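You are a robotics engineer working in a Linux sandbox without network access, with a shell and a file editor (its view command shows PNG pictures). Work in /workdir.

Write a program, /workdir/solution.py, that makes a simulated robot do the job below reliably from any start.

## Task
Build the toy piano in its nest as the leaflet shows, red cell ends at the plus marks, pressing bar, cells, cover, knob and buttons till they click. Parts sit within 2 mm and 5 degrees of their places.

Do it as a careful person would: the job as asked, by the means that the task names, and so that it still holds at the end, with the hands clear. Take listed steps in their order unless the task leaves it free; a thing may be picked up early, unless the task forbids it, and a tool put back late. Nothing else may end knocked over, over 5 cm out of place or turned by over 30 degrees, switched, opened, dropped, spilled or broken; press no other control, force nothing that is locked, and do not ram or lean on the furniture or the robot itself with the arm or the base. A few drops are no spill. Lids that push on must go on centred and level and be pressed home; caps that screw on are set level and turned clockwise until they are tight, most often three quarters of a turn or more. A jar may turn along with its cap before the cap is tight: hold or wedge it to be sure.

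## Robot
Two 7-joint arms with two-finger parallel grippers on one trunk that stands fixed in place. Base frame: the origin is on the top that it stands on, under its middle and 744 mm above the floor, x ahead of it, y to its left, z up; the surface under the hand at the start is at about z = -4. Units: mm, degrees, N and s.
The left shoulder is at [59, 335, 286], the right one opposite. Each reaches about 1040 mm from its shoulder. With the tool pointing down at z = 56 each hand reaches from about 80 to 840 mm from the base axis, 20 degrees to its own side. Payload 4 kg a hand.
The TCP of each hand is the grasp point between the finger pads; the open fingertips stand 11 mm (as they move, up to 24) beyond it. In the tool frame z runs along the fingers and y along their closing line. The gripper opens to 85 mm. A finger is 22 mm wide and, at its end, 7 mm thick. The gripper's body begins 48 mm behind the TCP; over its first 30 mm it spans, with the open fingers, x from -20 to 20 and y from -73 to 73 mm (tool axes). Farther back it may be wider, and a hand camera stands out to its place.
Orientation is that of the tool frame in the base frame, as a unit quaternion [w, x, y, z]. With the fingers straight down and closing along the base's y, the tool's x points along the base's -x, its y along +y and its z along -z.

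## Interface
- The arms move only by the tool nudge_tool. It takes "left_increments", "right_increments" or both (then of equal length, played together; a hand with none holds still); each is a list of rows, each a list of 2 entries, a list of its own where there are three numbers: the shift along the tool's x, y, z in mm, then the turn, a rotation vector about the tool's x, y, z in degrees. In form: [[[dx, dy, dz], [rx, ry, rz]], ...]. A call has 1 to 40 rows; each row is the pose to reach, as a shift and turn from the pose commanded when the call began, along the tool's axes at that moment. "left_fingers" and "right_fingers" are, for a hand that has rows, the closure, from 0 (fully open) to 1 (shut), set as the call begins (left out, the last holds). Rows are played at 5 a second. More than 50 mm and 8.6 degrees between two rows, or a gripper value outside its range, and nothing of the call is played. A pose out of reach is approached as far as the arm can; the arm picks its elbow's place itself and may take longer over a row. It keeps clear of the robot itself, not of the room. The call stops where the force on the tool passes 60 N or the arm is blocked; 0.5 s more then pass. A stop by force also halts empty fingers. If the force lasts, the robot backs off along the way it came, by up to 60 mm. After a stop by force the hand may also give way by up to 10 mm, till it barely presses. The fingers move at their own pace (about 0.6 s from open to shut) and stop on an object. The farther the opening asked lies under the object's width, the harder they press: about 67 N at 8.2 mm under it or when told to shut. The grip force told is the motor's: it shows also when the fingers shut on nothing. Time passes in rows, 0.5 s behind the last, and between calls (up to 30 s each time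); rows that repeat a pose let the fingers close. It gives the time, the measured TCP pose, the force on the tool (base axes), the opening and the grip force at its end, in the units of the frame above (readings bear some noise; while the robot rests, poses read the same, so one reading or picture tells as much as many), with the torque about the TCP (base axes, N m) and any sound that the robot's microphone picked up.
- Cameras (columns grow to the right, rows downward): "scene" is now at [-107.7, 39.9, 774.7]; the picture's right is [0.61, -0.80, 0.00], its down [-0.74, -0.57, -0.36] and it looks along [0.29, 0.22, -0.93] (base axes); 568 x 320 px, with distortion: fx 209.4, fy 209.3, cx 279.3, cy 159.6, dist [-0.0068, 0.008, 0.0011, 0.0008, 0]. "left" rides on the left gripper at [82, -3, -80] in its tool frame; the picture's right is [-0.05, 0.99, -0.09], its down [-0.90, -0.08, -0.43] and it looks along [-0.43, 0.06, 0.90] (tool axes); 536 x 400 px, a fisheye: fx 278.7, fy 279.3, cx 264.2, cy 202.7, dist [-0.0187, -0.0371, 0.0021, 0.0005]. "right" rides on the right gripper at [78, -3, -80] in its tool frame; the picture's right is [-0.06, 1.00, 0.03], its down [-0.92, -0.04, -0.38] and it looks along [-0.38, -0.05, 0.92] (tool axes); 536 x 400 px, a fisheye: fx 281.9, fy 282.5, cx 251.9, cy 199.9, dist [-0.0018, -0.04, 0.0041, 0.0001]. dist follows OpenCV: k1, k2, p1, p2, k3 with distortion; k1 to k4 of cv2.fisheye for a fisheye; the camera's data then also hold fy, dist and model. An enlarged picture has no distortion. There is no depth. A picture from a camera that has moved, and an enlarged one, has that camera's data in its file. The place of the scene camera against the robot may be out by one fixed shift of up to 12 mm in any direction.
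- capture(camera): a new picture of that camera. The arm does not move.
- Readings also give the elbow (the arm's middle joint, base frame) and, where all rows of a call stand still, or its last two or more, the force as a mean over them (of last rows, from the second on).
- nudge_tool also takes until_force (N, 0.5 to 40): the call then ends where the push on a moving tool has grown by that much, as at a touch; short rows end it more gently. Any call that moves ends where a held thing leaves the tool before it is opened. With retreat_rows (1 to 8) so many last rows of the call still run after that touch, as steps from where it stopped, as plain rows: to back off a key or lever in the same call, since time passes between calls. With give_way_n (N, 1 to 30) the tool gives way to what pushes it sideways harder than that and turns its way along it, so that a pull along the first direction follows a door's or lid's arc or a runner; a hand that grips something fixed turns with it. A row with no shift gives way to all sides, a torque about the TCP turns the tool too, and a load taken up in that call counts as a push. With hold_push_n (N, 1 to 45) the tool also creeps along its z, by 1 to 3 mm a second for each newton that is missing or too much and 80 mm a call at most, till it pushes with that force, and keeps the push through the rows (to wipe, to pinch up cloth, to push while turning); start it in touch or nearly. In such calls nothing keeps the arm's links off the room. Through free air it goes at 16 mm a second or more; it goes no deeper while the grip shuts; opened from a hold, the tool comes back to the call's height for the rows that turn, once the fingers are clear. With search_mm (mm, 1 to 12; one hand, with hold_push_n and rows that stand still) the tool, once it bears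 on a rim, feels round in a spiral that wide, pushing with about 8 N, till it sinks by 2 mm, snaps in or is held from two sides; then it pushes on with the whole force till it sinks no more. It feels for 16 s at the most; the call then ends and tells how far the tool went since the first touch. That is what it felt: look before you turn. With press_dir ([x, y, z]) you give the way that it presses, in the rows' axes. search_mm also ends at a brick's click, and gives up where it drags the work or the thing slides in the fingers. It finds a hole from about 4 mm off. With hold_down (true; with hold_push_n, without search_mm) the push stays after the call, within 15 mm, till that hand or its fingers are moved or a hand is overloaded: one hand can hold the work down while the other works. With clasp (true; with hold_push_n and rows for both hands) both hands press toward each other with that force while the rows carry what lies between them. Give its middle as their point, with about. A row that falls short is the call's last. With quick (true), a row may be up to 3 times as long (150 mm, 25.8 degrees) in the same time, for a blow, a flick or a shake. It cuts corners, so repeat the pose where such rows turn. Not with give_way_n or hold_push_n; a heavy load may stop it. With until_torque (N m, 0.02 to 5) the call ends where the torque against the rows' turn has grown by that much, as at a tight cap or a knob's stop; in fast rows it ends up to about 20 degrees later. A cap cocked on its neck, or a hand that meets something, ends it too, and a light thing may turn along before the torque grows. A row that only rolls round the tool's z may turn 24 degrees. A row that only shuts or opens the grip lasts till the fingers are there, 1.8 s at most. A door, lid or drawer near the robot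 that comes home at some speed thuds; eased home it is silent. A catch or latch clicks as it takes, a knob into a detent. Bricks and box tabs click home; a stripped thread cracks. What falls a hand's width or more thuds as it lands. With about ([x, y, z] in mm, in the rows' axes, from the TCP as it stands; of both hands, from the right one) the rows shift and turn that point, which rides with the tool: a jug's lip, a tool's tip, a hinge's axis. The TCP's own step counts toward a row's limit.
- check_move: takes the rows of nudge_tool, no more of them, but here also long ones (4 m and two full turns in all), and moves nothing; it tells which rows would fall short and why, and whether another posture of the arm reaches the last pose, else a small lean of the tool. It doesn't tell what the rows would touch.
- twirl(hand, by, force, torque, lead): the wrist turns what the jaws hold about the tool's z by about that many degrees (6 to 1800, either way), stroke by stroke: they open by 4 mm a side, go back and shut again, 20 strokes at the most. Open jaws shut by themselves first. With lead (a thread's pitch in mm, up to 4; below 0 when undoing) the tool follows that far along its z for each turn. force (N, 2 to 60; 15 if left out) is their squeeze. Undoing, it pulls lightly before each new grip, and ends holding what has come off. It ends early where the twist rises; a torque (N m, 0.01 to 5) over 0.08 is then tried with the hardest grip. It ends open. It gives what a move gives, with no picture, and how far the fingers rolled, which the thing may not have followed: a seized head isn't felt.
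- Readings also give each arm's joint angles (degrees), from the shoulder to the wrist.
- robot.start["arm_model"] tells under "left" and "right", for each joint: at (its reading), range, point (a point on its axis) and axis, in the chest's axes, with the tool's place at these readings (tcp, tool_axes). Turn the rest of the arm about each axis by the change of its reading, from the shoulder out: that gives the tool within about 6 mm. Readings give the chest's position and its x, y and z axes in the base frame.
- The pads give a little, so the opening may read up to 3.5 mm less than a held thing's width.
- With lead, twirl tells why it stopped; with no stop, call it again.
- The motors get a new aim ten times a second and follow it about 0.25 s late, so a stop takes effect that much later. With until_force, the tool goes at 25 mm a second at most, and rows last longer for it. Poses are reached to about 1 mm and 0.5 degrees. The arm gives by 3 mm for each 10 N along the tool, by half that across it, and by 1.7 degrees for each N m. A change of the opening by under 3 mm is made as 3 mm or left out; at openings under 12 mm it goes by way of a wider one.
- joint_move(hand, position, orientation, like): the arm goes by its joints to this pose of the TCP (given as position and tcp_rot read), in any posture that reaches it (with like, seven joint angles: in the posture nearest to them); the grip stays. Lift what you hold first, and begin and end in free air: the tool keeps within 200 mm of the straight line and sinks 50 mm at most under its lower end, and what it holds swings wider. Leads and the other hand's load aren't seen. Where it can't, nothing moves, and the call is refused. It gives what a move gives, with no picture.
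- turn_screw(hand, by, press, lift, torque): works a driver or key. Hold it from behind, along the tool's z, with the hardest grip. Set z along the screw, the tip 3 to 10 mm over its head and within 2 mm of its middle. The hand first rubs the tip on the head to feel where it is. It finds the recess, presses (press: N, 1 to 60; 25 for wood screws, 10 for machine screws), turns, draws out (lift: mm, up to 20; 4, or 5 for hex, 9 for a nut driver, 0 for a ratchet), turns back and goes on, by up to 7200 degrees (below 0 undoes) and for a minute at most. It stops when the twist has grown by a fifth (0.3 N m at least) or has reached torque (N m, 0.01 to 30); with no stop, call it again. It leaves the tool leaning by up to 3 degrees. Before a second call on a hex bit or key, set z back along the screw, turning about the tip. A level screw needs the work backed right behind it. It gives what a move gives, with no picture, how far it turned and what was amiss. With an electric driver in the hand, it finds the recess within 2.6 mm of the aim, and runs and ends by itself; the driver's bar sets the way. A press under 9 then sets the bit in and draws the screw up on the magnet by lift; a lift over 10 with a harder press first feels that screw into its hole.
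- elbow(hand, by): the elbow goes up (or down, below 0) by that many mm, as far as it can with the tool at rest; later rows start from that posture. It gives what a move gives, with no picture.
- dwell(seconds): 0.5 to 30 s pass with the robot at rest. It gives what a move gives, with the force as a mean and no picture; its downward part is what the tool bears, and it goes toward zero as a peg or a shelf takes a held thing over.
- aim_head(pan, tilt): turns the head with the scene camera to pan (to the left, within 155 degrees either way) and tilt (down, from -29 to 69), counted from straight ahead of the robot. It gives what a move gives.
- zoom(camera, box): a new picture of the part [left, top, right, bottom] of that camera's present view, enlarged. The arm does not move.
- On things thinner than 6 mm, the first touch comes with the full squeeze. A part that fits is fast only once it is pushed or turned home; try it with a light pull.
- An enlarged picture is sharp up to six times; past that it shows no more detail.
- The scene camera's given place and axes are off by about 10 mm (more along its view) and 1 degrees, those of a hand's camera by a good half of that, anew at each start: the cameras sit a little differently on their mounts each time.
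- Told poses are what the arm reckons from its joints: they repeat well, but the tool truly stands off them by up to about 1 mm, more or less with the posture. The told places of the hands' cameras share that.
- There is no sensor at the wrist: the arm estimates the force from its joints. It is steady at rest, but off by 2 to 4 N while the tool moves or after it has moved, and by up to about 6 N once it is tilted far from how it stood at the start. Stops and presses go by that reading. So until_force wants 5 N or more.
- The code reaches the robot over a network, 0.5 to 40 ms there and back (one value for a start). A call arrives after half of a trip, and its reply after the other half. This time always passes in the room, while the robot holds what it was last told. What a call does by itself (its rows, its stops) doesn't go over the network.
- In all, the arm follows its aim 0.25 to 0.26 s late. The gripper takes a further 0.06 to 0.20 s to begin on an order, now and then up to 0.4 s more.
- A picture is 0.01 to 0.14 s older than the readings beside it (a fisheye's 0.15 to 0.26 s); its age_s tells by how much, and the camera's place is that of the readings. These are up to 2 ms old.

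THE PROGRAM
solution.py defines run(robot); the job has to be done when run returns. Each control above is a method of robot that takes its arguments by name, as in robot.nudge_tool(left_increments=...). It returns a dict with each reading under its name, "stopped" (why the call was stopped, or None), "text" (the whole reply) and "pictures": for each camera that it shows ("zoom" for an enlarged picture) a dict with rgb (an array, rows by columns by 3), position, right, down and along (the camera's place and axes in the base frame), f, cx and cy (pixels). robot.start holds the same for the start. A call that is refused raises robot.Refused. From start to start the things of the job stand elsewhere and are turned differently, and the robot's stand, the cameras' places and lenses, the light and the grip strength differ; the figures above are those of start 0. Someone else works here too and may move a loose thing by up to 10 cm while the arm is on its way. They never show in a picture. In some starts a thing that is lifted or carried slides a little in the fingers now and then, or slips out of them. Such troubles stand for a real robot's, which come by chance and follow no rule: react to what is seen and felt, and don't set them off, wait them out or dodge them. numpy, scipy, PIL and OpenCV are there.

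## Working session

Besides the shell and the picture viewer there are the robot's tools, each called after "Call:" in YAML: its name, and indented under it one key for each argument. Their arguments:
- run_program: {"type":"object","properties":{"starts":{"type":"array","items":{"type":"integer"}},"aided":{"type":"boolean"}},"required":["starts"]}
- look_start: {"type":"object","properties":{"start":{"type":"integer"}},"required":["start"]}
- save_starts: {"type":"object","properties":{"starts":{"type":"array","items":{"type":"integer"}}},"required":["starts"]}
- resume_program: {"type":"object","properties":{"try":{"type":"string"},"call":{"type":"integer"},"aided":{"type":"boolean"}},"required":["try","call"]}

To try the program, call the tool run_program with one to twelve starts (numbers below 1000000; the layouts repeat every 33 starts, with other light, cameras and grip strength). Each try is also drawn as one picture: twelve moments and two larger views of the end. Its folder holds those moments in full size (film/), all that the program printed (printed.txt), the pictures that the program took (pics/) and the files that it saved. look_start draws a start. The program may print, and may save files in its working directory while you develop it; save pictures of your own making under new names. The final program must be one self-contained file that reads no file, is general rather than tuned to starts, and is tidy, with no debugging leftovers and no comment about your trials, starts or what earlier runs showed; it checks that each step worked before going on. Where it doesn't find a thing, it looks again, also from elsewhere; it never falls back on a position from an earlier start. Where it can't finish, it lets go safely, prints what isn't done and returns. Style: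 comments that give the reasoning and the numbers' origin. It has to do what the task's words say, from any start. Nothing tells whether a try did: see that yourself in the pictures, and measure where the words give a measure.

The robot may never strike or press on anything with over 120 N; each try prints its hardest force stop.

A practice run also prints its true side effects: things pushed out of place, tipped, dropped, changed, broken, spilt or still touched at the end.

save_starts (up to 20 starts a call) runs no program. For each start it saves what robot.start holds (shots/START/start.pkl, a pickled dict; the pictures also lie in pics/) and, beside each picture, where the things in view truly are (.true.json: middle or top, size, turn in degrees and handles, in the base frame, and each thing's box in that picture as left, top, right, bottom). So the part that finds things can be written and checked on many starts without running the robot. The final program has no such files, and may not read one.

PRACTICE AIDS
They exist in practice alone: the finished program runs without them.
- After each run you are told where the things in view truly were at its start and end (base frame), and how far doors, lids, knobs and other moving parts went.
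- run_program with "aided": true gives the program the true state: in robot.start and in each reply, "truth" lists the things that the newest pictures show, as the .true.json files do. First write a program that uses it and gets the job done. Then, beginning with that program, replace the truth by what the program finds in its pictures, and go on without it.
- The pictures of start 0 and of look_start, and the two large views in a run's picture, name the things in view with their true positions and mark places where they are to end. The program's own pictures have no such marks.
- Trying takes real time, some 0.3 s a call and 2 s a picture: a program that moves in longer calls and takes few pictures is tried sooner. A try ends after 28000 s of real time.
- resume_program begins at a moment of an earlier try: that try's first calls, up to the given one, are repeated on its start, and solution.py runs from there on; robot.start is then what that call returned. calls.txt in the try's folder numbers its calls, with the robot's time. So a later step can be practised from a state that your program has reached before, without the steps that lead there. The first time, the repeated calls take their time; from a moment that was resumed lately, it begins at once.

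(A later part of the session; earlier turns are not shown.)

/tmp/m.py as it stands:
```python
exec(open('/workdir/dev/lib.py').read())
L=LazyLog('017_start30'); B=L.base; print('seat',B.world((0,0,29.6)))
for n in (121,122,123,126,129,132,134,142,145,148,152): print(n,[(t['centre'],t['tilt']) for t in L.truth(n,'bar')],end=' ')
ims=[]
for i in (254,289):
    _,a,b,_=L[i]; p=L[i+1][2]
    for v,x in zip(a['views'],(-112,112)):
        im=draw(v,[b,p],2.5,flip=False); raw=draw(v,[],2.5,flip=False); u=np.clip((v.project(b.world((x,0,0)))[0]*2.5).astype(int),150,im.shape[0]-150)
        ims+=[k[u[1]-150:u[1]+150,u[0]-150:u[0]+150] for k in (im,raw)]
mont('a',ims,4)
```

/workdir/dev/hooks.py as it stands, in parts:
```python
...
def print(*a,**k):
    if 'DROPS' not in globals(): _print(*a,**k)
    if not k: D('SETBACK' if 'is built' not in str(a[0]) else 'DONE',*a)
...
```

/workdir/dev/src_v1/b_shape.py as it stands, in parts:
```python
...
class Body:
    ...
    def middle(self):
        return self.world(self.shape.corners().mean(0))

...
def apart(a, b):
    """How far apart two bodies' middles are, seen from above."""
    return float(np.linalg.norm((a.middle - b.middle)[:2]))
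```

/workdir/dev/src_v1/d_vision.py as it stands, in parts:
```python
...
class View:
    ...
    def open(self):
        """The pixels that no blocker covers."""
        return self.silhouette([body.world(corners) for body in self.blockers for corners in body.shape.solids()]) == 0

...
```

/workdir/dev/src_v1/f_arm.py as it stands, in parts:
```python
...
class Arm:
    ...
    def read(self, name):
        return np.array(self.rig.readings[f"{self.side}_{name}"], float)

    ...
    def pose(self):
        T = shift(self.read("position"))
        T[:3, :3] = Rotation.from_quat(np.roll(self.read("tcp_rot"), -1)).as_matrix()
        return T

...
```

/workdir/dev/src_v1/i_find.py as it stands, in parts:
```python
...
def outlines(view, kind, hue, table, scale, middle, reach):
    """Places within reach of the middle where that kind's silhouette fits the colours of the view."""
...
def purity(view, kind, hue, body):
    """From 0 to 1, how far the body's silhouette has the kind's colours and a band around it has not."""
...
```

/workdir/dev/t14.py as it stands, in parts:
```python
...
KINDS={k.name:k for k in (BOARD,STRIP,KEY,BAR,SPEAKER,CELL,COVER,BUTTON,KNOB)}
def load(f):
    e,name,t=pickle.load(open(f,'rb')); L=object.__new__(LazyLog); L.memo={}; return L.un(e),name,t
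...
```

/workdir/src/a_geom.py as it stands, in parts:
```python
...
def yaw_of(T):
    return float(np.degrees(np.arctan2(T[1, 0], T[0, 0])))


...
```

```bash
cd /workdir && grep -E "TRY|PLAN|FALLEN|SETBACK|spot" runs/056_start266/dev.txt | sed 's/q \[[^]]*\]//' | grep -v "spot.*\(key\|cell\|speaker\|cover\|knob\|button\)" | cut -c1-230 | head -70; cat dev/m.py dev/lib.py; cat dev/f.py
```

```text
 241.4 TRY ck94 dome strip astray
 265.9 FALLEN #124 dome strip [2, 1, 0] sc 0.20 n 1464 [389.96 -94.18  38.17] up [-0.03 -0.9  -0.44] cpu 12 [([415.0, -110.0, 18.0], 26)]
 265.9   spot 3 dome strip 0.43[ 515 -120] 0.41[ 405 -106] 0.42[ 503 -186] 0.33[409 -46] 0.33[ 401 -158] 0.29[ 369 -246] 0.32[521 -84] 0.31[ 511 -132]
 265.9 SETBACK dome strip: it is not where it was thought to be
 265.9 TRY ck104 dome strip astray
 282.3   spot 4 dome strip 0.37[ 410 -107] 0.33[ 406 -151] 0.33[412 -61] 0.34[ 516 -123] 0.20[386 -89] 0.30[536 -29]
 286.1   spot 5 dome strip 0.43[ 514 -135] 0.41[408 -97] 0.36[ 504 -197] 0.35[528 -63] 0.34[ 404 -157] 0.29[ 380 -247] 0.28[412  -9] 0.33[ 416 -107]
 291.2   spot 6 dome strip 0.26[302  50]
 295.5   spot 7 dome strip 0.42[ 512 -145] 0.40[ 404 -141] 0.33[334  59] 0.34[ 506 -189] 0.33[ 502 -191] 0.38[522 -95] 0.31[398  73]
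 301.2   spot 8 dome strip 0.31[660 -17]
 304.7   spot 9 dome strip 0.40[ 399 -125] 0.34[ 499 -199] 0.33[403 -65] 0.29[ 371 -251] 0.27[ 415 -255] 0.27[ 311 -247]
 309.5   spot 10 dome strip 0.42[ 497 -214] 0.36[ 121 -414] 0.28[ 249 -410] 0.32[ 395 -170]
 319.6   spot 11 dome strip 0.28[334 396] 0.27[184 214] 0.27[274 380] 0.27[272 382] 0.27[490 268] 0.25[300 500]
 323.6   spot 12 dome strip 0.41[522 -77] 0.39[524 -75] 0.36[534 -23] 0.27[308  61] 0.27[494 265]
 331.4   spot 13 dome strip 0.28[ 709 -386] 0.30[ 601 -334] 0.28[ 705 -388] 0.26[ 489 -424] 0.26[ 689 -546] 0.26[ 685 -598] 0.26[ 693 -564]
 342.6   spot 15 dome strip 0.37[ 387 -123] 0.34[391 -69] 0.31[ 385 -177] 0.30[413 -83] 0.28[ 283 -241]
 357.9   spot 16 dome strip 0.32[493 309] 0.33[503 261] 0.28[503 253] 0.29[645  99] 0.27[491 313] 0.25[573 483]
 375.6   spot 18 dome strip 0.38[ 396 -124] 0.36[ 124 -392] 0.33[398 -74] 0.28[ 352 -252] 0.30[398 -52] 0.27[ 302 -248] 0.27[ 142 -282]
 381.9   spot 19 dome strip 0.23[315  70] 0.28[495 282]
 390.8   spot 20 dome strip 0.39[ 115 -428] 0.34[ 109 -488] 0.26[ 107 -488] 0.25[-107 -456] 0.28[ 117 -430] 0.29[ 119 -422]
 394.5   spot 21 dome strip 0.25[ 357 -543] 0.24[ 377 -631] 0.24[ 373 -631] 0.21[ 301 -951]
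 404.8   spot 22 dome strip 0.29[305  58] 0.26[193 162] 0.27[181 214] 0.27[185 -28] 0.26[197 158]
 417.4   spot 23 dome strip 0.30[ 136 -278] 0.29[182 -64] 0.27[ 296 -244] 0.28[ 138 -280] 0.26[ 178 -110] 0.30[ 390 -132] 0.24[192 150]
 428.2 FALLEN #269 dome strip [26, 25, 24] sc 0.18 n 1343 [ 387.17 -104.91   43.59] up [-0.03 -0.9  -0.43] cpu 12 [([415.0, -110.0, 18.0], 26)]
 428.2   spot 27 dome strip 0.45[ 512 -131] 0.40[ 404 -101] 0.40[ 500 -193] 0.36[520 -73] 0.34[ 400 -145] 0.32[406 -51] 0.31[ 510 -131] 0.28[406  89]
 428.2 SETBACK dome strip: it is not where it was thought to be
 428.2 TRY ck161 dome strip astray
 444.4   spot 28 dome strip 0.39[ 403 -102] 0.37[529 -38] 0.40[521 -80] 0.32[407 -32] 0.32[ 399 -154] 0.35[ 515 -114] 0.30[535 -20] 0.27[403 -66]
 448.6   spot 29 dome strip 0.43[ 512 -137] 0.40[ 404 -107] 0.42[522 -85] 0.34[ 502 -201] 0.39[410  -9] 0.29[ 360 -249] 0.33[536 -23] 0.32[406 -53]
 453.0   spot 30 dome strip 0.28[ 149 -278] 0.27[ 149 -280]
 456.7   spot 31 dome strip 0.45[ 512 -140] 0.41[ 404 -122] 0.34[408 -62] 0.32[ 500 -198] 0.37[ 514 -118] 0.28[ 368 -254] 0.34[ 418 -108]
 461.5   spot 32 dome strip 0.29[409  -9] 0.31[403 -75]
 465.0   spot 33 dome strip 0.35[413 -78] 0.35[ 519 -120] 0.30[495 278] 0.29[ 547 -106] 0.30[671 120] 0.29[505 228] 0.33[ 409 -124] 0.32[ 507 -186]
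 475.8   spot 34 dome strip 0.26[ 325 -392] 0.26[ 479 -410] 0.27[ 119 -428] 0.25[ 353 -414]
 489.1   spot 35 dome strip 0.34[394 -69] 0.34[396 -77] 0.28[400   3] 0.27[182 211] 0.20[358  33] 0.26[192 167]
 498.1   spot 36 dome strip 0.26[ 399 -620]
 505.5   spot 37 dome strip 0.38[ 117 -430] 0.30[ 111 -476] 0.30[ 115 -426] 0.28[ 111 -490] 0.25[ 103 -518]
 517.7   spot 38 dome strip 0.26[293  74] 0.29[485 298] 0.29[345 402] 0.28[289 386] 0.28[291 382] 0.27[279 388]
 522.3   spot 39 dome strip 0.33[497 273] 0.31[487 319] 0.31[415 -37] 0.31[535 -17] 0.28[619  19]
 535.9   spot 40 dome strip 0.39[ 392 -110] 0.39[ 122 -394] 0.31[ 494 -202] 0.35[ 388 -170] 0.37[ 504 -144] 0.28[ 366 -258] 0.27[ 294 -252]
 546.6   spot 41 dome strip 0.38[267 389] 0.31[275 387] 0.28[211 377] 0.28[259 517] 0.28[225 377] 0.28[323 403] 0.28[357 613]
 552.8   spot 42 dome strip 0.29[114 373] 0.28[302  55] 0.25[194 137] 0.27[192 157] 0.26[114 373]
 561.4   spot 43 dome strip 0.33[640 585] 0.29[532 493] 0.29[496 293] 0.28[468 497] 0.28[344 399] 0.27[492 301] 0.27[504 251]
 570.7   spot 44 dome strip 0.26[ 680 -593] 0.25[ 376 -833] 0.26[ 332 -403] 0.25[ 368 -543] 0.25[ 444 -751] 0.25[ 440 -751]
 575.4   spot 45 dome strip 0.30[ 710 -417] 0.28[ 706 -477] 0.24[ 374 -299] 0.28[ 708 -415] 0.27[ 704 -467] 0.26[ 614 -325] 0.25[ 548 -131]
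 581.8   spot 46 dome strip 0.36[ 118 -420] 0.29[ 112 -480] 0.27[ 120 -410] 0.30[ 122 -368] 0.25[ 114 -428] 0.24[ 110 -474]
 595.1   spot 47 dome strip 0.36[396 -94] 0.31[190 172] 0.34[400 -32] 0.27[394 -86] 0.27[202 138] 0.27[398 -18]
 599.5   spot 48 dome strip 0.39[ 406 -102] 0.35[532 -34] 0.32[410 -30] 0.34[532 -42] 0.26[406 -64] 0.34[ 518 -102] 0.26[206 186]
 611.1 FALLEN #415 dome strip [51, 50, 49] sc 0.31 n 1612 [335.08  93.16   2.41] up [-0.    0.99 -0.17] cpu 12 []
 611.1   spot 52 dome strip 0.27[318  53] 0.26[406  -5] 0.26[396  93] 0.26[322  77] 0.22[218 115] 0.21[184 147]
 611.1 SETBACK dome strip: it is not where it was thought to be
 611.1 TRY ck231 dome strip astray
 628.2   spot 53 dome strip 0.40[ 516 -138] 0.39[ 410 -106] 0.21[386 -88] 0.35[530 -66] 0.32[414 -46] 0.38[ 418 -112] 0.31[ 508 -194] 0.31[546 -72]
 632.8   spot 54 dome strip 0.41[ 509 -143] 0.40[519 -97] 0.37[ 401 -103] 0.31[ 497 -219] 0.34[ 397 -163] 0.33[727  75]
 637.0   spot 55 dome strip 0.43[ 511 -137] 0.39[ 401 -131] 0.40[521 -89] 0.37[ 501 -199] 0.33[ 511 -139] 0.33[405 -71] 0.28[ 357 -253] 0.35[ 415 -109]
 641.6   spot 56 dome strip 0.37[534 -28] 0.29[658 112] 0.35[522 -88] 0.29[542 -38]
 646.3   spot 57 dome strip 0.37[ 386 -133] 0.34[390 -85] 0.32[506 -87]
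 652.0   spot 58 dome strip 0.41[ 514 -138] 0.40[408 -96] 0.37[ 404 -156] 0.37[522 -96] 0.37[ 504 -198] 0.29[340  68] 0.31[ 514 -136] 0.29[410 -52]
 656.7   spot 59 dome strip 0.37[ 412 -108] 0.21[388 -88] 0.30[414 -46] 0.33[ 408 -156] 0.29[542  -4]
 666.0   spot 61 dome strip 0.28[486 296] 0.27[482 296] 0.27[490 254]
 677.1   spot 62 dome strip 0.26[ 368 -830] 0.25[ 302 -826] 0.24[ 474 -432] 0.24[ 334 -540]
 681.0   spot 63 dome strip 0.29[ 581 -897] 0.28[ 669 -915] 0.31[ 693 -993]
 685.1   spot 64 dome strip 0.36[ 118 -427] 0.30[ 126 -363] 0.27[ 246 -403] 0.26[ 316 -407] 0.26[ 118 -433]
 692.5   spot 65 dome strip 0.34[393 -62] 0.29[179 212] 0.31[301  54] 0.31[ 393 -104] 0.22[ 395 -106] 0.27[193 158]
 696.8   spot 66 dome strip 0.35[ 492 -161] 0.37[ 500 -131] 0.34[ 386 -143] 0.30[ 136 -275]
 711.1   spot 67 dome strip 0.28[216 525] 0.27[152 529] 0.26[216 523] 0.26[ 22 785] 0.24[-46 409] 0.24[146 529]
 720.0   spot 68 dome strip 0.30[494 296] 0.27[492 288]
 734.4   spot 70 dome strip 0.27[ 489 -409] 0.27[ 427 -699] 0.27[ 493 -339] 0.27[ 405 -643] 0.26[ 681 -599] 0.26[ 597 -331] 0.26[ 693 -441]
 740.7   spot 71 dome strip 0.39[ 411 -113] 0.33[415 -65] 0.31[679  93] 0.28[413 -61] 0.33[ 515 -143] 0.28[535 -41] 0.31[531 -85]
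 746.0   spot 72 dome strip 0.26[187 -50]
# m.py cols scale run:item ...  (item vN or fN[.k])
exec(open('/workdir/dev/lib.py').read())
cols,sc=int(sys.argv[1]),float(sys.argv[2]); ims=[]; cur=None
for a in sys.argv[3:]:
    if ':' in a: r,a=a.split(':'); r=r if '_' in r else int(r)
    if r!=cur: L=None; L=LazyLog(r); cur=r
    if a[0]=='v': ims.append(draw(L.view(int(a[1:])),[],sc,text='%s %s'%(r,a)))
    else:
        i,_,k=a[1:].partition('.'); e=L[int(i)]; ims.append(draw(e[1]['views'][int(k or 0)],[e[2]],sc,e[1].get('others',()),text='%s %s'%(r,a)))
mont('a',ims,cols)
import os,glob,pickle,sys,time,json
exec(''.join(open(f).read() for f in sorted(glob.glob('/workdir/src/*.py'))))
np.set_printoptions(suppress=True,linewidth=170,precision=2)
def draw(v,bodies,sc=1.0,others=(),flip=True,text=''):
    im=cv2.resize(v.rgb[:,:,::-1],None,fx=sc,fy=sc,interpolation=cv2.INTER_CUBIC if sc>=1 else cv2.INTER_AREA)
    for b in bodies:
        e=visible_edges(b,v,others)
        if len(e.index)<1: continue
        find_edges(e,1); m,w=nearest_edges(e,np.zeros(len(e.uv)),.2)
        for u,k in zip(e.uv,w): cv2.circle(im,tuple(int(round(((x+.5)*sc-.5)*8)) for x in u),5,(0,255,0) if k>.15 else (0,0,255),-1,cv2.LINE_AA,3)
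    if flip: im=im[::-1,::-1].copy()
    cv2.putText(im,text,(3,14),0,0.5,(0,255,255),1); return im
def mont(name,ims,cols):
    ims=list(ims); H=max(i.shape[0] for i in ims);W=max(i.shape[1] for i in ims)
    ims=[cv2.copyMakeBorder(i,0,H-i.shape[0],0,W-i.shape[1],0) for i in ims]
    while len(ims)%cols: ims.append(ims[0]*0)
    cv2.imwrite('/workdir/v/'+name+'.png',np.vstack([np.hstack(ims[i:i+cols]) for i in range(0,len(ims),cols)]))
def truth(s): return json.load(open(f'/workdir/shots/{s%33}/pics/000_scene.true.json'))['things']
SC=np.load('/workdir/dev/scales.npy')
def rundir(s): return sorted(glob.glob(f'/workdir/runs/*_start{s}'))[-1] if isinstance(s,int) else '/workdir/runs/'+s
def loadlog(s):
    memo={}
    def un(o):
        if isinstance(o,dict):
            if '__c' not in o: return {k:un(v) for k,v in o.items()}
            if id(o) not in memo:
                d={k:un(v) for k,v in o.items() if k!='__c'}
                if o['__c']=='View':
                    x=View(dict(rgb=cv2.imdecode(np.frombuffer(d.pop('rgb'),np.uint8),1),f=d['f'],cx=d['centre'][0],cy=d['centre'][1]),d['pose'],d['blockers'])
                else: x=object.__new__(globals()[o['__c']])
                x.__dict__.update(d); memo[id(o)]=x
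            return memo[id(o)]
        if isinstance(o,(list,tuple)): return [un(v) for v in o]
        return o
    raw=pickle.load(open(rundir(s)+'/log.pkl','rb')); return un(raw)
def views(L,who=''): return [e[1] for e in L if e[0]=='view' and who in e[1].who]
class LazyLog:
    def __init__(s,r): s.raw=pickle.load(open(rundir(r)+'/log.pkl','rb')); s.memo={}
    def un(s,o):
        if isinstance(o,dict):
            if '__c' not in o: return {k:s.un(v) for k,v in o.items()}
            if id(o) not in s.memo:
                d={k:s.un(v) for k,v in o.items() if k!='__c'}
                if o['__c']=='View': x=View(dict(rgb=cv2.imdecode(np.frombuffer(d.pop('rgb'),np.uint8),1),f=d['f'],cx=d['centre'][0],cy=d['centre'][1]),d['pose'],d['blockers'])
                else: x=object.__new__(globals()[o['__c']])
                x.__dict__.update(d); s.memo[id(o)]=x
            return s.memo[id(o)]
        if isinstance(o,(list,tuple)): return [s.un(v) for v in o]
        return o
    def __getitem__(s,i): return s.un(s.raw[i])
    def ev(s,n): return [e for e in s.raw if e[0]=='view' and e[1]['n']==n][0]
    def view(s,n): return s.un(s.ev(n)[1])
    def truth(s,n,name=''): return [t for t in s.ev(n)[2] or [] if name in t['name']]
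    def ns(s,who): return [e[1]['n'] for e in s.raw if e[0]=='view' and who in e[1]['who']]
    @property
    def base(s): return s.un([e for e in s.raw if e[0]=='base'][0][1])
def loadck(r,n):
    u=pickle.Unpickler(open(rundir(r)+'/ck%d.pkl'%n,'rb')); u.persistent_load=lambda k: None if k=='robot' else globals()[k]
    job=u.load(); job.table.bare=np.uint8(job.table.bare); return job
# f.py run cols scale item... ; item = fN (fit, all views) | fN.k (k-th view) | vN (view)
exec(open('/workdir/dev/lib.py').read())
s=sys.argv[1]; L=LazyLog(int(s) if s.isdigit() else s); ims=[]; sc=float(sys.argv[3])
for it in sys.argv[4:]:
    if it[0]=='v': ims.append(draw(L.view(int(it[1:])),[],sc,text=it))
    else:
        n,*k=map(int,it[1:].split('.')); _,a,r,who=L[n]
        for i,v in enumerate(a['views']):
            if not k or i in k: ims.append(draw(v,[r],sc,a['others'],text=f'{it} v{v.n} {r.score:.2f}'))
mont('a',ims,int(sys.argv[2]))
```

```bash
cd /workdir && ls -la runs/056_start266/log.pkl && timeout 300 python dev/f.py 056_start266 3 0.9 f124 v2 v1 v0; sed -n '/def strip_shape/,/^def /p' src/c_models.py; grep -n "STRIP" src/h_kit.py
```

```text
-rw-r--r-- 1 agent agent 191677946 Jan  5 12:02 runs/056_start266/log.pkl
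def strip_shape(curl=0.0):
    """The rubber strip, with its ends bent up (or down, below 0) by curl degrees."""
    s = Shape(1.0)
    s.box((-110, -8, 0), (110, 8, 2.8), step=2.5)
    s.boxes.clear()
    for x in KEY_X:
        s.circle((x, 0, 8.8), 4.8, 90, 10)
        s.circle((x, 0, 2.8), 6.0, -90, 10)
    for x in (-56, 56):
        s.hole(x, 2.35, 2.8)
    # Under its own weight a beam's slope grows fastest near the middle and levels off outward.
    along = np.linspace(-110, 110, 221)
    slope = np.radians(curl) * np.sign(along) * (1 - (1 - np.abs(along) / 110) ** 3)
    line = np.cumsum(np.column_stack([np.cos(slope), 0 * slope, np.sin(slope)]), axis=0)
    line = (line + line[::-1] * (-1, 1, 1)) / 2
    s.spine = line - line[110]

    def bent(points):
        angle = np.interp(points[:, 0], along, slope)
        spin = Rotation.from_rotvec(-angle[:, None] * Y)
        middle = np.column_stack([np.interp(points[:, 0], along, c) for c in s.spine.T])
        return middle + spin.apply(points * (0, 1, 1)), spin

    s.rows[:, :3], spin = bent(s.rows[:, :3])
    for i in (3, 6, 9):
        s.rows[:, i:i + 3] = spin.apply(s.rows[:, i:i + 3])
    for p in bent(np.outer(np.arange(-100, 101, 20), X))[0]:
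        s.box(p + (-10, -8, 1), p + (10, 8, 1.4), edges=False)
    s.drums += [(p, 4.3, 7.3, 2) for p in bent(np.outer(KEY_X, X))[0]]
    return s


def key_shape():
65:        return strip_shape() if self is STRIP else self.shape
90:STRIP = Kind("dome strip", strip_shape(8), 180, [Grip(16, -2.3, 2.8, slack=3.5)],
146:            Part(STRIP.name, STRIP, shift(0, -72, 3.65)),
```

View /workdir/v/a.png

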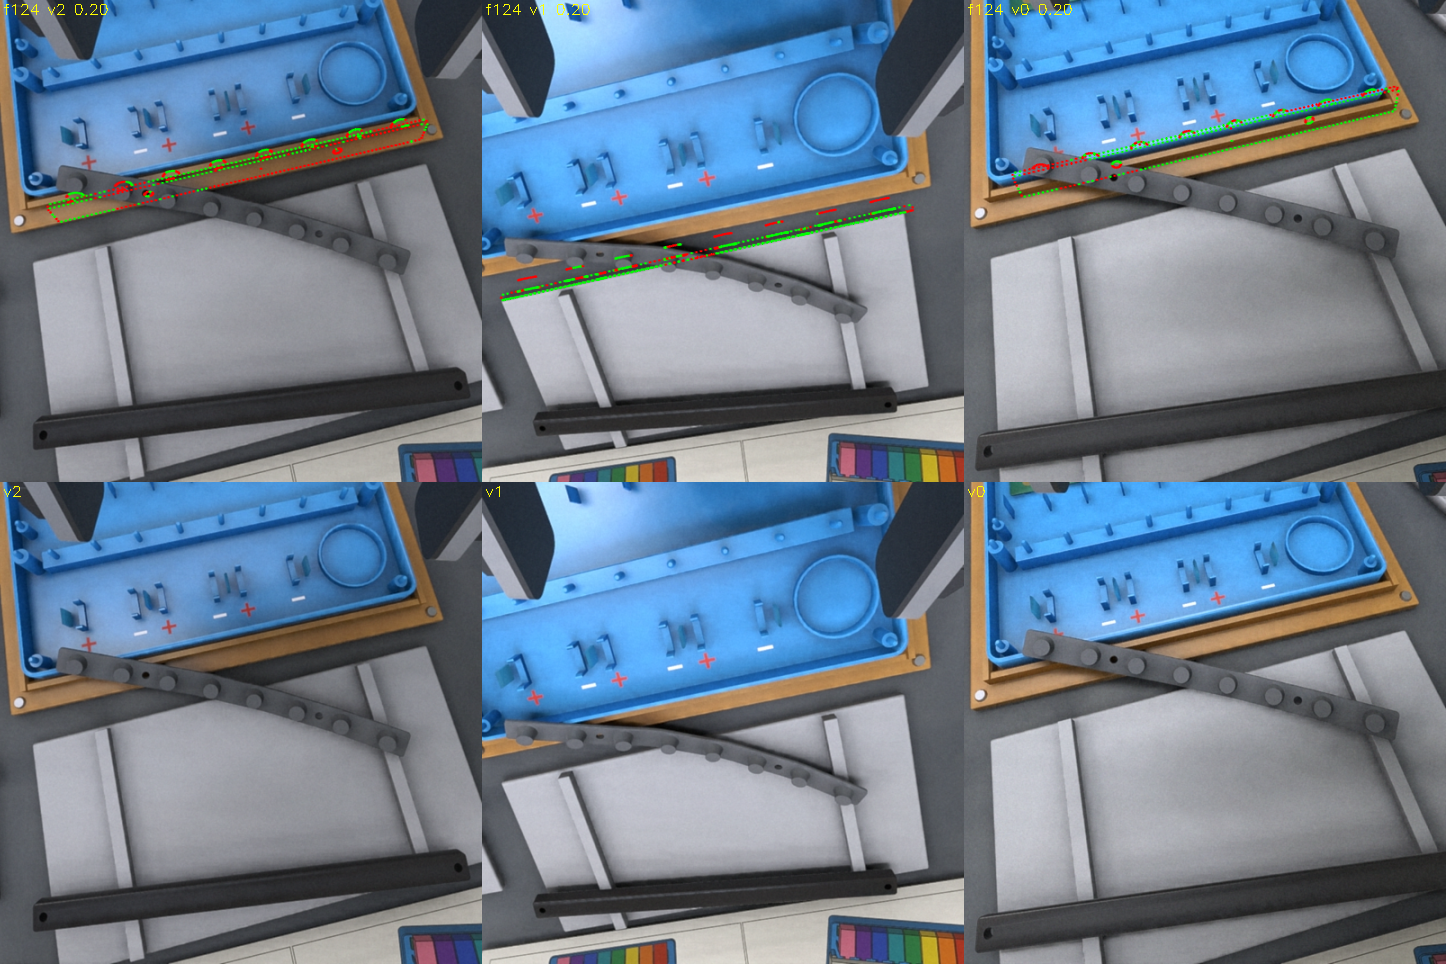

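```bash
cd /workdir && cat dev/mkfs.py; ls dev/fs | wc -l; ls dev/fs | sed 's/_.*//' | sort | uniq -c | head -30; ls dev/fs | head -5; grep -l "dev/fs\|fs/" dev/*.py; du -sh dev/fs; df -h /workdir | tail -1
```

```text
# collects FALLEN events with truth into dev/fs
exec(open('/workdir/dev/lib.py').read())
import re
for r in sys.argv[1:]:
  for d in sorted(glob.glob('/workdir/runs/'+r+'*')):
    ev=[];cnt={}
    for l in open(d+'/dev.txt'):
        if (m:=re.search(r'FALLEN #(\d+) (.*?) \[.* cpu \d+ (\[.*\])',l)):
            t=eval(m[3]); k=(m[2],str([np.round(np.array(c)/6).tolist() for c,_ in t])); cnt[k]=cnt.get(k,0)+1
            if cnt[k]<=2: ev.append((int(m[1]),m[2]))
    if not ev: continue
    L=LazyLog(os.path.basename(d))
    for i,name in ev:
        e=L.raw[i]; tr=[t for v in e[1]['views'] for t in L.ev(v['n'])[2] or []]
        words=name.split(); tr=[t for t in tr if t['name'].split()[-1]==words[-1 if words[0]!='cell' else 0] and (words[-1] not in('key','button') or t['name'].split()[0]==words[0])]
        g=L.un(e[1]['guess']); tr=sorted(tr,key=lambda t:np.linalg.norm((t['centre']-g.middle)[:2]))
        t=tr[0] if tr and np.linalg.norm((tr[0]['centre']-g.middle)[:2])<60 else None
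        pickle.dump((e,name,t),open('/workdir/dev/fs/%s_%d.pkl'%(os.path.basename(d),i),'wb'))
    del L
215
     25 016
     24 017
     15 018
     20 024
      2 025
      1 026
      2 027
     14 030
     64 031
     48 032
016_start11_346.pkl
016_start11_354.pkl
016_start11_381.pkl
016_start12_203.pkl
016_start12_211.pkl
dev/mkfs.py
dev/t14.py
438M	dev/fs
/dev/vda        252G   31G   51G  39% /
```

```bash
cd /workdir && cat src/k_search.py src/h_kit.py
```

```text
# ---------------------------------------------------------------------------
# Keeping track of what lies where on the table.
# ---------------------------------------------------------------------------
class Table:
    def __init__(self, arms, base, parts):
        self.arms, self.room, self.base, self.parts = arms, arms[0].room, base, parts
        # The bench ends about 620 mm to the left of the base and 370 before it; the wall is 420 behind it.
        grid = np.array(list(itertools.product(span(600, 40), span(360, 40) + 30, [-FLOOR_HEIGHT])))
        points = apply(base.pose, grid)
        self.points = points[[self.room.clearance(np.append(p, 0)[None]) > -20 for p in points]]
        self.unseen = np.ones(len(self.points))
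        self.sightings = {part.looks: [] for part in parts}     # the best first
        self.refuted = {part.looks: [] for part in parts}       # those that a closer look did not bear out
        self.key_hues = []
        # Where both arms reach, from x = 0 to 800 and y = -550 to 550 in cells of 2 mm: whether it looked bare.
        self.bare = np.zeros((400, 550), np.uint8)

    @cached_property
    def lookouts(self):
        """Poses high above the table, each with the points that its camera sees steeply, past the fingers."""
        found = []
        for arm, bearing, radius, spin, tilt in itertools.product(
                self.arms, range(-90, 91, 18), (260, 380, 500, 620), (0, 80, -80, 155, -155), (0, 20)):
            T = arm.charted([bearing, radius, self.room.table + 270, 0, 0, spin]) @ turn(Y * tilt)
            if arm.posture(T) and arm.clearance(T, WIDE) > 30:
                camera = T @ arm.mount
                q = apply(inv(camera), self.points)
                ray = unit(self.points - camera[:3, 3])
                found.append((arm, T, (np.abs(q[:, :2]).max(1) < 0.68 * q[:, 2]) & (ray[:, 2] < -0.75)
                              & (ray @ T[:3, 0] > -0.6 * ray @ T[:3, 2])))
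        return found

    def survey(self, weights):
        """Takes the picture that shows most of the weighted, unseen points for the least travel, if there is one."""
        wanted = weights * self.unseen
        arm, T, seen = max(self.lookouts, key=lambda c: c[2] @ wanted / (c[0].effort(c[1]) + 30 + 15 * c[0].parked))
        if seen @ wanted < 0.5:
            return False
        self.lookouts = [c for c in self.lookouts if c[1] is not T]
        with suppress(Setback):
            arm.travel(T, WIDE)
            view = arm.look(apply(arm.pose @ arm.mount, around(Z, 0.78)))
            self.unseen[seen] = 0
            self.note(view, view.on_level(view.centre - (0, 60), self.room.table), 300)
        return True

    def note(self, view, middle, reach):
        """Looks in the view for bare table, and for the parts that have not yet been seen clearly."""
        x, y = np.indices(self.bare.shape)
        uv = view.project(np.dstack([2 * x, 2 * y - 550, 0 * x + self.room.table]))[0]
        shown = view.shows(uv) & (sample(cv2.erode(np.uint8(view.open), np.ones((15, 15))), uv) > 0)
        self.bare[shown] = sample(cv2.dilate(np.uint8(view.steps | (view.chroma() > 0.5)), np.ones((5, 5))), uv)[shown] == 0
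        waiting = [part for part in self.parts if not part.seated]
        for looks, part in {part.looks: part for part in waiting[::-1]}.items():
            known = self.sightings[looks]
            if sum(body.score > 0.7 and self.could_be(part, body) for body in known) < sum(other.looks == looks for other in waiting):
                found = spot(view, part, self.room.table, self.base.scale, middle, reach)
                found = [body for body in found if self.loose(part, body)]
                self.key_hues += [body.hue for body in found if part.kind is KEY and body.score > 0.6]
                known += found
                known.sort(key=lambda body: -body.score)
                known[:] = [body for i, body in enumerate(known) if all(apart(body, other) > 11 for other in known[:i])]
        for part in waiting:
            self.tune(part)

    @property
    def hue_shift(self):
        """The hues of all keys are shifted alike, by up to half of the step from red to orange."""
        shifts = span(15, 1)
        misses = np.abs(wrap(np.subtract.outer(np.subtract.outer(self.key_hues, shifts), list(HUES.values())))).min(2)
        return shifts[np.argmin(np.sum(np.minimum(misses, 12) ** 2, axis=0) + shifts ** 2 / 4)]

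    def tune(self, part):
        """Sets the hues in which a key is sought; for one that may have fallen on the base, short of the base's."""
        if part.kind is KEY:
            part.hue = HUES[part.colour] + self.hue_shift
            step = wrap(self.base.hue - part.hue)
            if part.astray and 8 < abs(step) < 34:
                part.hue += step / 2 - np.copysign(17, step)

    def could_be(self, part, body):
        """Whether a key's hue is nearer to that part's than to any other key's."""
        return body.hue is None or part.colour == min(HUES, key=lambda name: abs(wrap(body.hue - self.hue_shift - HUES[name])))

    def look_about(self, arm, body):
        """A thing that was moved lies within 100 mm; all else may have changed as well."""
        self.unseen[:] = 1
        self.note(arm.look(around(body.middle, 110 + body.size / 2)), body.middle, 130)

    def loose(self, part, body):
        """Whether it is neither printed on a leaflet nor built in; the ends of two cells in line look like one more."""
        seated = [Body(part.kind.shape, shift(self.base.world(other.seat[:3, 3])) @ turn(rotvec(self.base.pose)))
                  for other in self.parts if other.seated and other.looks == part.looks]
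        return (self.room.clearance(np.append(body.middle, 0)[None]) > -12
                and not any(covers(other, body, 8) and abs(other.pose[:3, 0] @ body.pose[:3, 0]) > 0.97 for other in seated))

    def forget(self, body):
        """Clears the place of a body that is about to be taken: look-alikes go with the thing itself."""
        corners = body.shape.corners()
        outline = body.world(corners * 1.1 + 5 * np.sign(corners - corners.mean(0)))[:, 1::-1] / 2 + (275, 0)
        cv2.fillConvexPoly(self.bare, cv2.convexHull(np.int32(outline)), 1)
        for known in self.sightings.values():
            known[:] = [other for other in known if not covers(body, other)]

    def credit(self, part, body):
        """A sighting's score; less where a closer look found nothing, where another part fits better, or far from a fall."""
        rivals = [other for looks, known in self.sightings.items() for other in known
                  if looks[0] != part.kind.name and other.score > body.score]
        doubts = (sum(covers(other, body) for other in rivals) + 2 * (not self.could_be(part, body))
                  + sum(covers(other, body, 14) for other in self.refuted[part.looks]))
        return body.score * 0.6 ** doubts / (1 + part.astray * apart(body, part.body or self.base) / 400)

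    def next_sighting(self, part):
        """The likeliest place of the part. If none is known, looks around its last place first, then everywhere."""
        known, credit = self.sightings[part.looks], partial(self.credit, part)
        for _ in range(3):
            for reach in (130, 300, np.inf):
                near = np.linalg.norm(self.points - (part.body or self.base).middle, axis=1) < reach
                while max(map(credit, known), default=0) < 0.33 and self.survey(near):
                    pass
            if known:
                return known.pop(int(np.argmax([credit(body) for body in known])))
            self.unseen[:] = 1
            part.astray = True
        raise Lost(f"the {part.name} is nowhere to be seen")

    def neighbours(self, body):
        return [other for known in self.sightings.values() for other in known
                if other.score > 0.6 and 14 < apart(body, other) < 160]

    def free_spots(self, part, attitude):
        """Poses on bare table, with room for the fingers, for the part lying so; the handiest for both arms first."""
        shape = part.kind.laid
        corners = apply(attitude, shape.corners() * self.base.scale)
        lo, hi = corners.min(0), corners.max(0)
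        resting = shift(-(lo[0] + hi[0]) / 2, -(lo[1] + hi[1]) / 2, -lo[2]) @ attitude
        if part.kind.long and part.home is not None:
            yield from (part.home @ turn(Z * yaw) @ resting for yaw in (0, 180))
        spots = [shift(x, y, self.room.table) for x in range(160, 660, 25) for y in range(-400, 401, 25)]
        spots.sort(key=lambda T: max(abs(np.linalg.norm((T[:3, 3] - arm.shoulder)[:2]) - 440) for arm in self.arms))
        margin = 20 if max(hi - lo) < 110 else 10
        patch = np.array(list(itertools.product(*(span((b - a) / 2 + margin, 2) for a, b in zip(lo[:2], hi)), [0])))
        # The cover's top is as plain as the table.
        taken = [self.base] + [body for known in self.sightings.values() for body in known if body.score > 0.5]
        for T, yaw in itertools.product(spots, range(0, 360, 30)):
            x, y, z = apply(T @ turn(Z * yaw), patch).T
            pose = T @ turn(Z * yaw) @ resting
            if (self.bare[np.int32(x / 2), np.int32(y / 2 + 275)].all() and self.room.clearance(np.c_[x, y, z, 0 * z]) > 0
                    and not any(covers(body, Body(shape, pose)) for body in taken)):
                yield pose


def covers(body, other, margin=5):
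    """Whether the other one's middle lies on the body, seen from above."""
    lo, hi = body.shape.corners()[[0, -1], :2]
    return bool(np.all(np.abs(body.local(other.middle)[:2] - (lo + hi) / 2) < (hi - lo) / 2 + margin))


# ---------------------------------------------------------------------------
# The parts: how each kind is held, and where each one belongs.
# ---------------------------------------------------------------------------
HUES = dict(red=3, orange=26, yellow=50, green=129, teal=179, blue=224, purple=268, pink=332)
ROUND = 15      # a round part counts as looking the same after every turn of so many degrees


@dataclass(frozen=True)
class Grip:
    """Where the pads take an upright part. Lengths are in the part's own frame, at scale 1."""
    width: float            # between the pads
    tips: float             # the height down to which the fingertips reach
    top: float              # the part's height there
    place: tuple = (0, 0)
    heading: int = 0        # the way that the held faces run
    cost: float = 0.0
    slack: float = 1.6      # how far short of that the fingertips may stop

    @property
    def depth(self):
        return self.top - self.tips

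    def shifted(self, *offsets):
        """This grip, and the same at these offsets along x, for where something is in the way."""
        return [replace(self, place=(x, self.place[1]), cost=20 * (abs(x) > abs(offsets[0]))) for x in offsets]


@dataclass(frozen=True)
class Pinch:
    """Where the pads may take a part that lies anyhow, from any side that is square to their closing line."""
    place: tuple
    line: tuple
    width: float
    reach: float            # how far beyond that place the fingertips go
    play: float = 6.0       # how far off the pads' middle that place may be
    depth: float = 10.0
    slack: float = 3.0


@dataclass(eq=False)
class Kind:
    name: str
    shape: Shape
    repeat: int             # the turn after which it looks the same
    grips: list
    pinches: list
    entry: float            # how far above its seat it meets the pins or rims that guide it
    rest: float = 3.0       # about how high above the table its origin waits
    squeeze: float = 9.0    # how far under its width the fingers are told to close
    drop: float = 0.0       # how far above its seat it is let go, where the fingers have no room lower down
    droop: float = 0.0      # how far its ends hang down in the hand, as they swing
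    clicks: bool = False

    @property
    def size(self):
        return self.shape.size

    @property
    def long(self):
        return self.repeat == 180

    @property
    def laid(self):
        """Its shape on a flat surface; the strip's own is that in which it sags between the rails of its rack."""
        return strip_shape() if self is STRIP else self.shape

    def misfit(self, body, seat):
        """How far the body is off that seat, in mm or degrees, leaving out turns that do not show."""
        off, half = inv(seat.pose) @ body.pose, self.repeat / 2
        spin = 0 if self.repeat == ROUND else abs((yaw_of(off) + half) % self.repeat - half)
        return max(np.linalg.norm(off[:3, 3]), tilt_of(off) - 1, spin - 1)


def along(*sections):
    """Pinches every 14 mm along a long part, from (height of the middle, line, width, reach)."""
    return [Pinch((x, 0, z), tuple(line), width, reach) for x in span(42, 14) for z, line, width, reach in sections]


def all_round(diameter, height, reach):
    return ([Pinch((0, 0, height / 2), tuple(turn(Z * yaw)[:3, 0]), diameter, reach) for yaw in range(0, 180, ROUND)]
            + [Pinch((0, 0, height / 2), tuple(Z), height, 0)])


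# The board and the rubber strip are held by their edges, so gently, and deep, since the pads ride up
# over less than 2 mm; the board between two of the base's fins. A key's body has neighbours 2 mm
# away, but the stems are 20 mm apart. The plain bar is held off its middle, so that the camera sees
# one of its ends. The rings around the speaker and the buttons are 6 mm high.
BOARD = Kind("contact board", board_shape(), 180, Grip(22, -2.3, 1.6).shifted(14, -14, 42, -42),
             along((0.8, Y, 22, 3), (0.8, Z, 1.6, -3)), 10.6, rest=13.6, squeeze=3.5, drop=7.5)
STRIP = Kind("dome strip", strip_shape(8), 180, [Grip(16, -2.3, 2.8, slack=3.5)],
             along((1.4, Y, 16, 3), (4.4, Z, 8.8, 2)), 9, rest=7, squeeze=3.5, drop=3.5, droop=45)
KEY = Kind("key", key_shape(), 360,
           [Grip(8.1, 5, 13.75, (0, -22), 90, slack=4), Grip(25.8, 4, 14, (0, -72), 90, 30, slack=5)],
           [Pinch((0, y, 7), tuple(line), *rest) for y, line, *rest in (
               (-22, X, 8.1, 2, 4), (-22, Z, 13.75, 3), (-55, X, 25.8, 2), (-55, Z, 14, -3), (-75, X, 25.8, 2))], 14, rest=2)
BAR = Kind("key bar", bar_shape(), 180, Grip(14, 1.5, 8).shifted(28, 56),
           along((4, Y, 14, 3), (4, Z, 8, 1)), 7.5, rest=13.6, clicks=True)
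SPEAKER = Kind("speaker", speaker_shape(), ROUND, [Grip(39.6, 6, 12)], all_round(39.6, 12, 0), 6, squeeze=5, drop=3)
CELL = Kind("cell", cell_shape(), 360, Grip(14.3, -3.5, 3.5).shifted(0, 20, -20) + [Grip(50.4, -3.5, 3.5, (0, 0), 90, 20)],
            [Pinch((x, 0, 0), tuple(turn(X * roll)[:3, 1]), 14.3, 3.5) for x in span(20, 10) for roll in (0, 25, -25)]
            + [Pinch((0, 0, 0), tuple(X), 50.4, 3)], 12.3, rest=12, clicks=True)
COVER = Kind("cover", cover_shape(), 360, Grip(8.6, 7.5, 24, (0, 9.3), slack=4).shifted(0, 25, -25),
             [Pinch((0, 9.3, 14), tuple(Y), 8.6, 5)], 8, rest=22.7, clicks=True)
BUTTON = Kind("button", cap_shape(8.95, 12.85, 6.8, 15.7), ROUND, [Grip(17.9, 7, 12.85)],
              all_round(17.9, 14, -0.5), 6, rest=4, clicks=True)
KNOB = Kind("knob", cap_shape(12.45, 13.4, 11.1, 15.2), ROUND, [Grip(24.9, 5, 13.4, slack=3.5)],
            all_round(24.9, 14, 0), 9, rest=4, clicks=True)


@dataclass(eq=False)
class Part:
    name: str
    kind: Kind
    seat: np.ndarray        # its pose on the base
    colour: str = None
    hue: float = None       # the middle of the hues in which it is sought
    body: Body = None       # where it was last known to be
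    home: np.ndarray = None     # where it was first found
    located: bool = False   # whether it should still be there
    astray: bool = False    # whether it has fallen, and may lie on any face
    dropped: bool = False   # whether no hand has gone for it since it fell
    seated: bool = False
    detours: int = 0        # how often it has been set down on the way
    failures: list = field(default_factory=list)    # the manners of holding it that did not work out
    bumps: list = field(default_factory=list)       # where the fingers met something beside it

    @property
    def looks(self):
        """The same for parts that can stand in for each other."""
        return self.kind.name, self.colour

    def slip_cost(self, tilt):
        """Off a flat surface, only the corners of tilted pads get hold of the board's thin edges."""
        racked = not self.astray or self.home is not None and gap(self.body.pose, self.home)[0] < 8
        return 0 if self.kind is not BOARD or racked or tilt_of(self.body.pose) > 10 else 4 * max(0, 20 - abs(tilt))


def parts_list(hues, redness):
    """The parts in the leaflet's order, with the colours read from it and the cells turned to the plus marks."""
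    def coloured(kind, seats, seen, names):
        _, order = linear_sum_assignment(wrap(np.subtract.outer(seen, [HUES[name] for name in names])) ** 2)
        return [Part(f"{names[i]} {kind.name}", kind, seat, names[i], HUES[names[i]]) for i, seat in zip(order, seats)]

    names = list(HUES)
    return [Part(BOARD.name, BOARD, shift(0, -72, 2.05)),
            Part(STRIP.name, STRIP, shift(0, -72, 3.65)),
            *coloured(KEY, [shift(x, 0, 12.8) for x in KEY_X], hues[:8], names),
            Part(BAR.name, BAR, shift(0, 0, 25.6)),
            Part(SPEAKER.name, SPEAKER, shift(-96, 39, 0)),
            *[Part(f"cell {i + 1}", CELL, flat(x, 41, 10.9, 0 if redness[i] > 0 else 180)) for i, x in enumerate(CELL_X)],
            Part(COVER.name, COVER, shift(0, 19, 38.7)),
            *coloured(KNOB, [shift(94, 27, 38.7)], hues[11:], names),
            *coloured(BUTTON, [shift(x, -14, 38.7) for x in SOCKET_X], hues[8:11], names)]
```

```bash
cd /workdir && cat dev/t14.py; timeout 400 python dev/mkfs.py 056_start266; ls dev/fs | grep 056; ls runs | grep -E "^0(3[3-9]|4|5)" | while read r; do n=$(grep -c "FALLEN.*strip" runs/$r/dev.txt 2>/dev/null); [ "${n:-0}" -gt 0 ] && echo -n "$r:$n "; done
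```

```text
# t14.py pattern k n [-v]: evaluates fallen() on dev/fs
exec(open('/workdir/dev/lib.py').read())
import re
KINDS={k.name:k for k in (BOARD,STRIP,KEY,BAR,SPEAKER,CELL,COVER,BUTTON,KNOB)}
def load(f):
    e,name,t=pickle.load(open(f,'rb')); L=object.__new__(LazyLog); L.memo={}; return L.un(e),name,t
def err(b,t):
    if t is None: return 99,99
    p=b.world(np.vstack(b.shape.solids())); dt=abs(tilt_of(b.pose)-t['tilt'])
    if 'bar' in t['name']: dt=min(dt,abs(180-tilt_of(b.pose)-t['tilt']))
    return min(np.linalg.norm((p.min(0)+p.max(0))/2-t['centre']),np.linalg.norm(b.middle-t['centre'])), 0 if 'cell' in t['name'] else dt
if __name__=='__main__':
  for f in sorted(glob.glob('/workdir/dev/fs/*.pkl'))[int(sys.argv[2])::int(sys.argv[3])]:
    (_,a,old,_),name,t=load(f)
    if not re.search(sys.argv[1],name+' '+f): continue
    p=Part(name,KINDS[a['kind']],None,hue=a['hue'],astray=True); t0=time.time()
    new=fallen(a['views'],p,a['guess'],a['others'][0])
    print(os.path.basename(f)[:-4].replace('start',''),name.split()[-1],'old %.2f %.0f %.0f'%(old.score,*err(old,t)),'new %.2f %.0f %.0f'%(new.score,*err(new,t)),'%.0f'%(time.time()-t0),flush=True)
056_start266_124.pkl
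056_start266_1770.pkl
056_start266_1912.pkl
056_start266_2066.pkl
056_start266_269.pkl
056_start266_415.pkl
056_start266_566.pkl
033_start203:2 037_start211:1 037_start215:15 037_start220:2 038_start215:2 039_start232:1 046_start262:3 047_start248:1 049_start253:5 049_start256:2 056_start266:16 
```

```bash
cd /workdir && timeout 500 python dev/mkfs.py 033_start203 037_start211 037_start215 037_start220 038_start215 039_start232 046_start262 047_start248 049_start253 049_start256; ls dev/fs | wc -l
cat > dev/t24.py <<'E'
exec(open('/workdir/dev/t14.py').read().split("if __name__")[0])
for f in sys.argv[1:]:
    (_,a,old,_),name,t=load('/workdir/dev/fs/'+f+'.pkl'); kind=KINDS[a['kind']]; g=a['guess']; print(f,t and (t['centre'],t['yaw'],t['tilt']),'guess',g.middle,yaw_of(g.pose))
    level=g.pose[2,3]-kind.rest
    for v in a['views']:
        for r in outlines(v,kind,a['hue'],level,g.scale,g.middle,30):
            print(' ',v.n,'%.2f pur %.2f'%(r.score,purity(v,kind,a['hue'],r)),r.middle.round(),'%.0f'%yaw_of(r.pose),'apart %.0f'%apart(r,g))
E
python dev/t24.py 056_start266_124 056_start266_269
```

```text
265
056_start266_124 ([415.0, -110.0, 18.0], -120.0, 26) guess [ 410.   -100.     19.99] -115.0
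  2 0.71 pur 0.92 [ 515. -117.   25.] 80 apart 106
  2 0.62 pur 0.82 [ 405. -101.   25.] 87 apart 6
  2 0.57 pur 0.94 [ 503. -181.   25.] 80 apart 123
  2 0.49 pur 0.82 [409. -41.  25.] 87 apart 59
  2 0.44 pur 0.73 [ 401. -155.   25.] 85 apart 56
  2 0.40 pur 0.60 [ 513. -115.   25.] 75 apart 104
  2 0.36 pur 0.90 [529. -53.  25.] 75 apart 127
  2 0.36 pur 0.68 [ 411. -113.   25.] 62 apart 13
  1 0.48 pur 0.77 [397. -75.  25.] 87 apart 28
  1 0.47 pur 0.63 [ 499. -117.   25.] 78 apart 90
  1 0.45 pur 0.60 [ 499. -125.   25.] 82 apart 92
  1 0.45 pur 0.61 [509. -73.  25.] 75 apart 102
  1 0.42 pur 0.64 [ 401. -111.   25.] 64 apart 15
  1 0.42 pur 0.75 [401. -15.  25.] 85 apart 85
  1 0.40 pur 0.54 [409. -93.  25.] 57 apart 7
  1 0.39 pur 0.65 [433. -57.  25.] 55 apart 48
  0 0.62 pur 0.89 [ 515. -135.   25.] 80 apart 110
  0 0.59 pur 0.83 [411. -99.  25.] 87 apart 1
  0 0.50 pur 0.24 [387. -91.  25.] 85 apart 25
  0 0.48 pur 0.94 [ 505. -195.   25.] 80 apart 134
  0 0.46 pur 0.76 [ 407. -159.   25.] 87 apart 60
  0 0.43 pur 0.89 [525. -71.  25.] 82 apart 118
  0 0.42 pur 0.72 [413. -45.  25.] 89 apart 55
  0 0.40 pur 0.57 [ 417. -115.   25.] 59 apart 17
056_start266_269 ([415.0, -110.0, 18.0], -120.0, 26) guess [391.43 -69.3   23.95] 84.54521930977873
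  26 0.59 pur 0.83 [404. -89.  24.] 87 apart 23
  26 0.53 pur 0.99 [518. -93.  24.] 80 apart 129
  26 0.46 pur 0.65 [408. -27.  24.] 87 apart 46
  26 0.45 pur 0.91 [ 508. -153.   24.] 80 apart 143
  26 0.37 pur 0.74 [ 410. -113.   24.] 62 apart 47
  26 0.32 pur 0.62 [ 502. -165.   24.] 75 apart 146
  26 0.31 pur 0.61 [442. -53.  24.] 55 apart 53
  26 0.31 pur 0.84 [522. -83.  24.] 75 apart 131
  25 0.57 pur 0.82 [408. -97.  24.] 87 apart 32
  25 0.48 pur 0.18 [384. -87.  24.] 85 apart 19
  25 0.43 pur 0.62 [ 414. -111.   24.] 62 apart 47
  25 0.42 pur 0.61 [410. -35.  24.] 87 apart 39
  25 0.42 pur 0.78 [ 404. -149.   24.] 85 apart 80
  25 0.39 pur 0.56 [406. -77.  24.] 82 apart 16
  25 0.38 pur 0.00 [316. -87.  24.] 89 apart 77
  25 0.33 pur 0.59 [436. -69.  24.] 64 apart 45
  24 0.48 pur 0.77 [396. -79.  24.] 87 apart 10
  24 0.45 pur 0.70 [400. -29.  24.] 85 apart 41
  24 0.41 pur 0.49 [ 398. -107.   24.] 57 apart 38
  24 0.40 pur 0.66 [428. -63.  24.] 55 apart 37
  24 0.38 pur 0.63 [406. -97.  24.] 64 apart 31
  24 0.38 pur 0.61 [ 500. -117.   24.] 82 apart 118
  24 0.37 pur 0.80 [ 392. -139.   24.] 87 apart 69
  24 0.36 pur 0.61 [508. -71.  24.] 78 apart 117
```

```bash
cd /workdir && cp -r src dev/src_v2 && (timeout 560 python dev/t14.py strip 0 2 > /tmp/o0.txt & timeout 560 python dev/t14.py strip 1 2 > /tmp/o1.txt; wait); cat /tmp/o0.txt /tmp/o1.txt | sort > /tmp/strip_before.txt; wc -l /tmp/strip_before.txt; awk '{print $1,$8,$9,$10}' /tmp/strip_before.txt | column -c 200
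```

```text
77 /tmp/strip_before.txtbash: column: command not found
```

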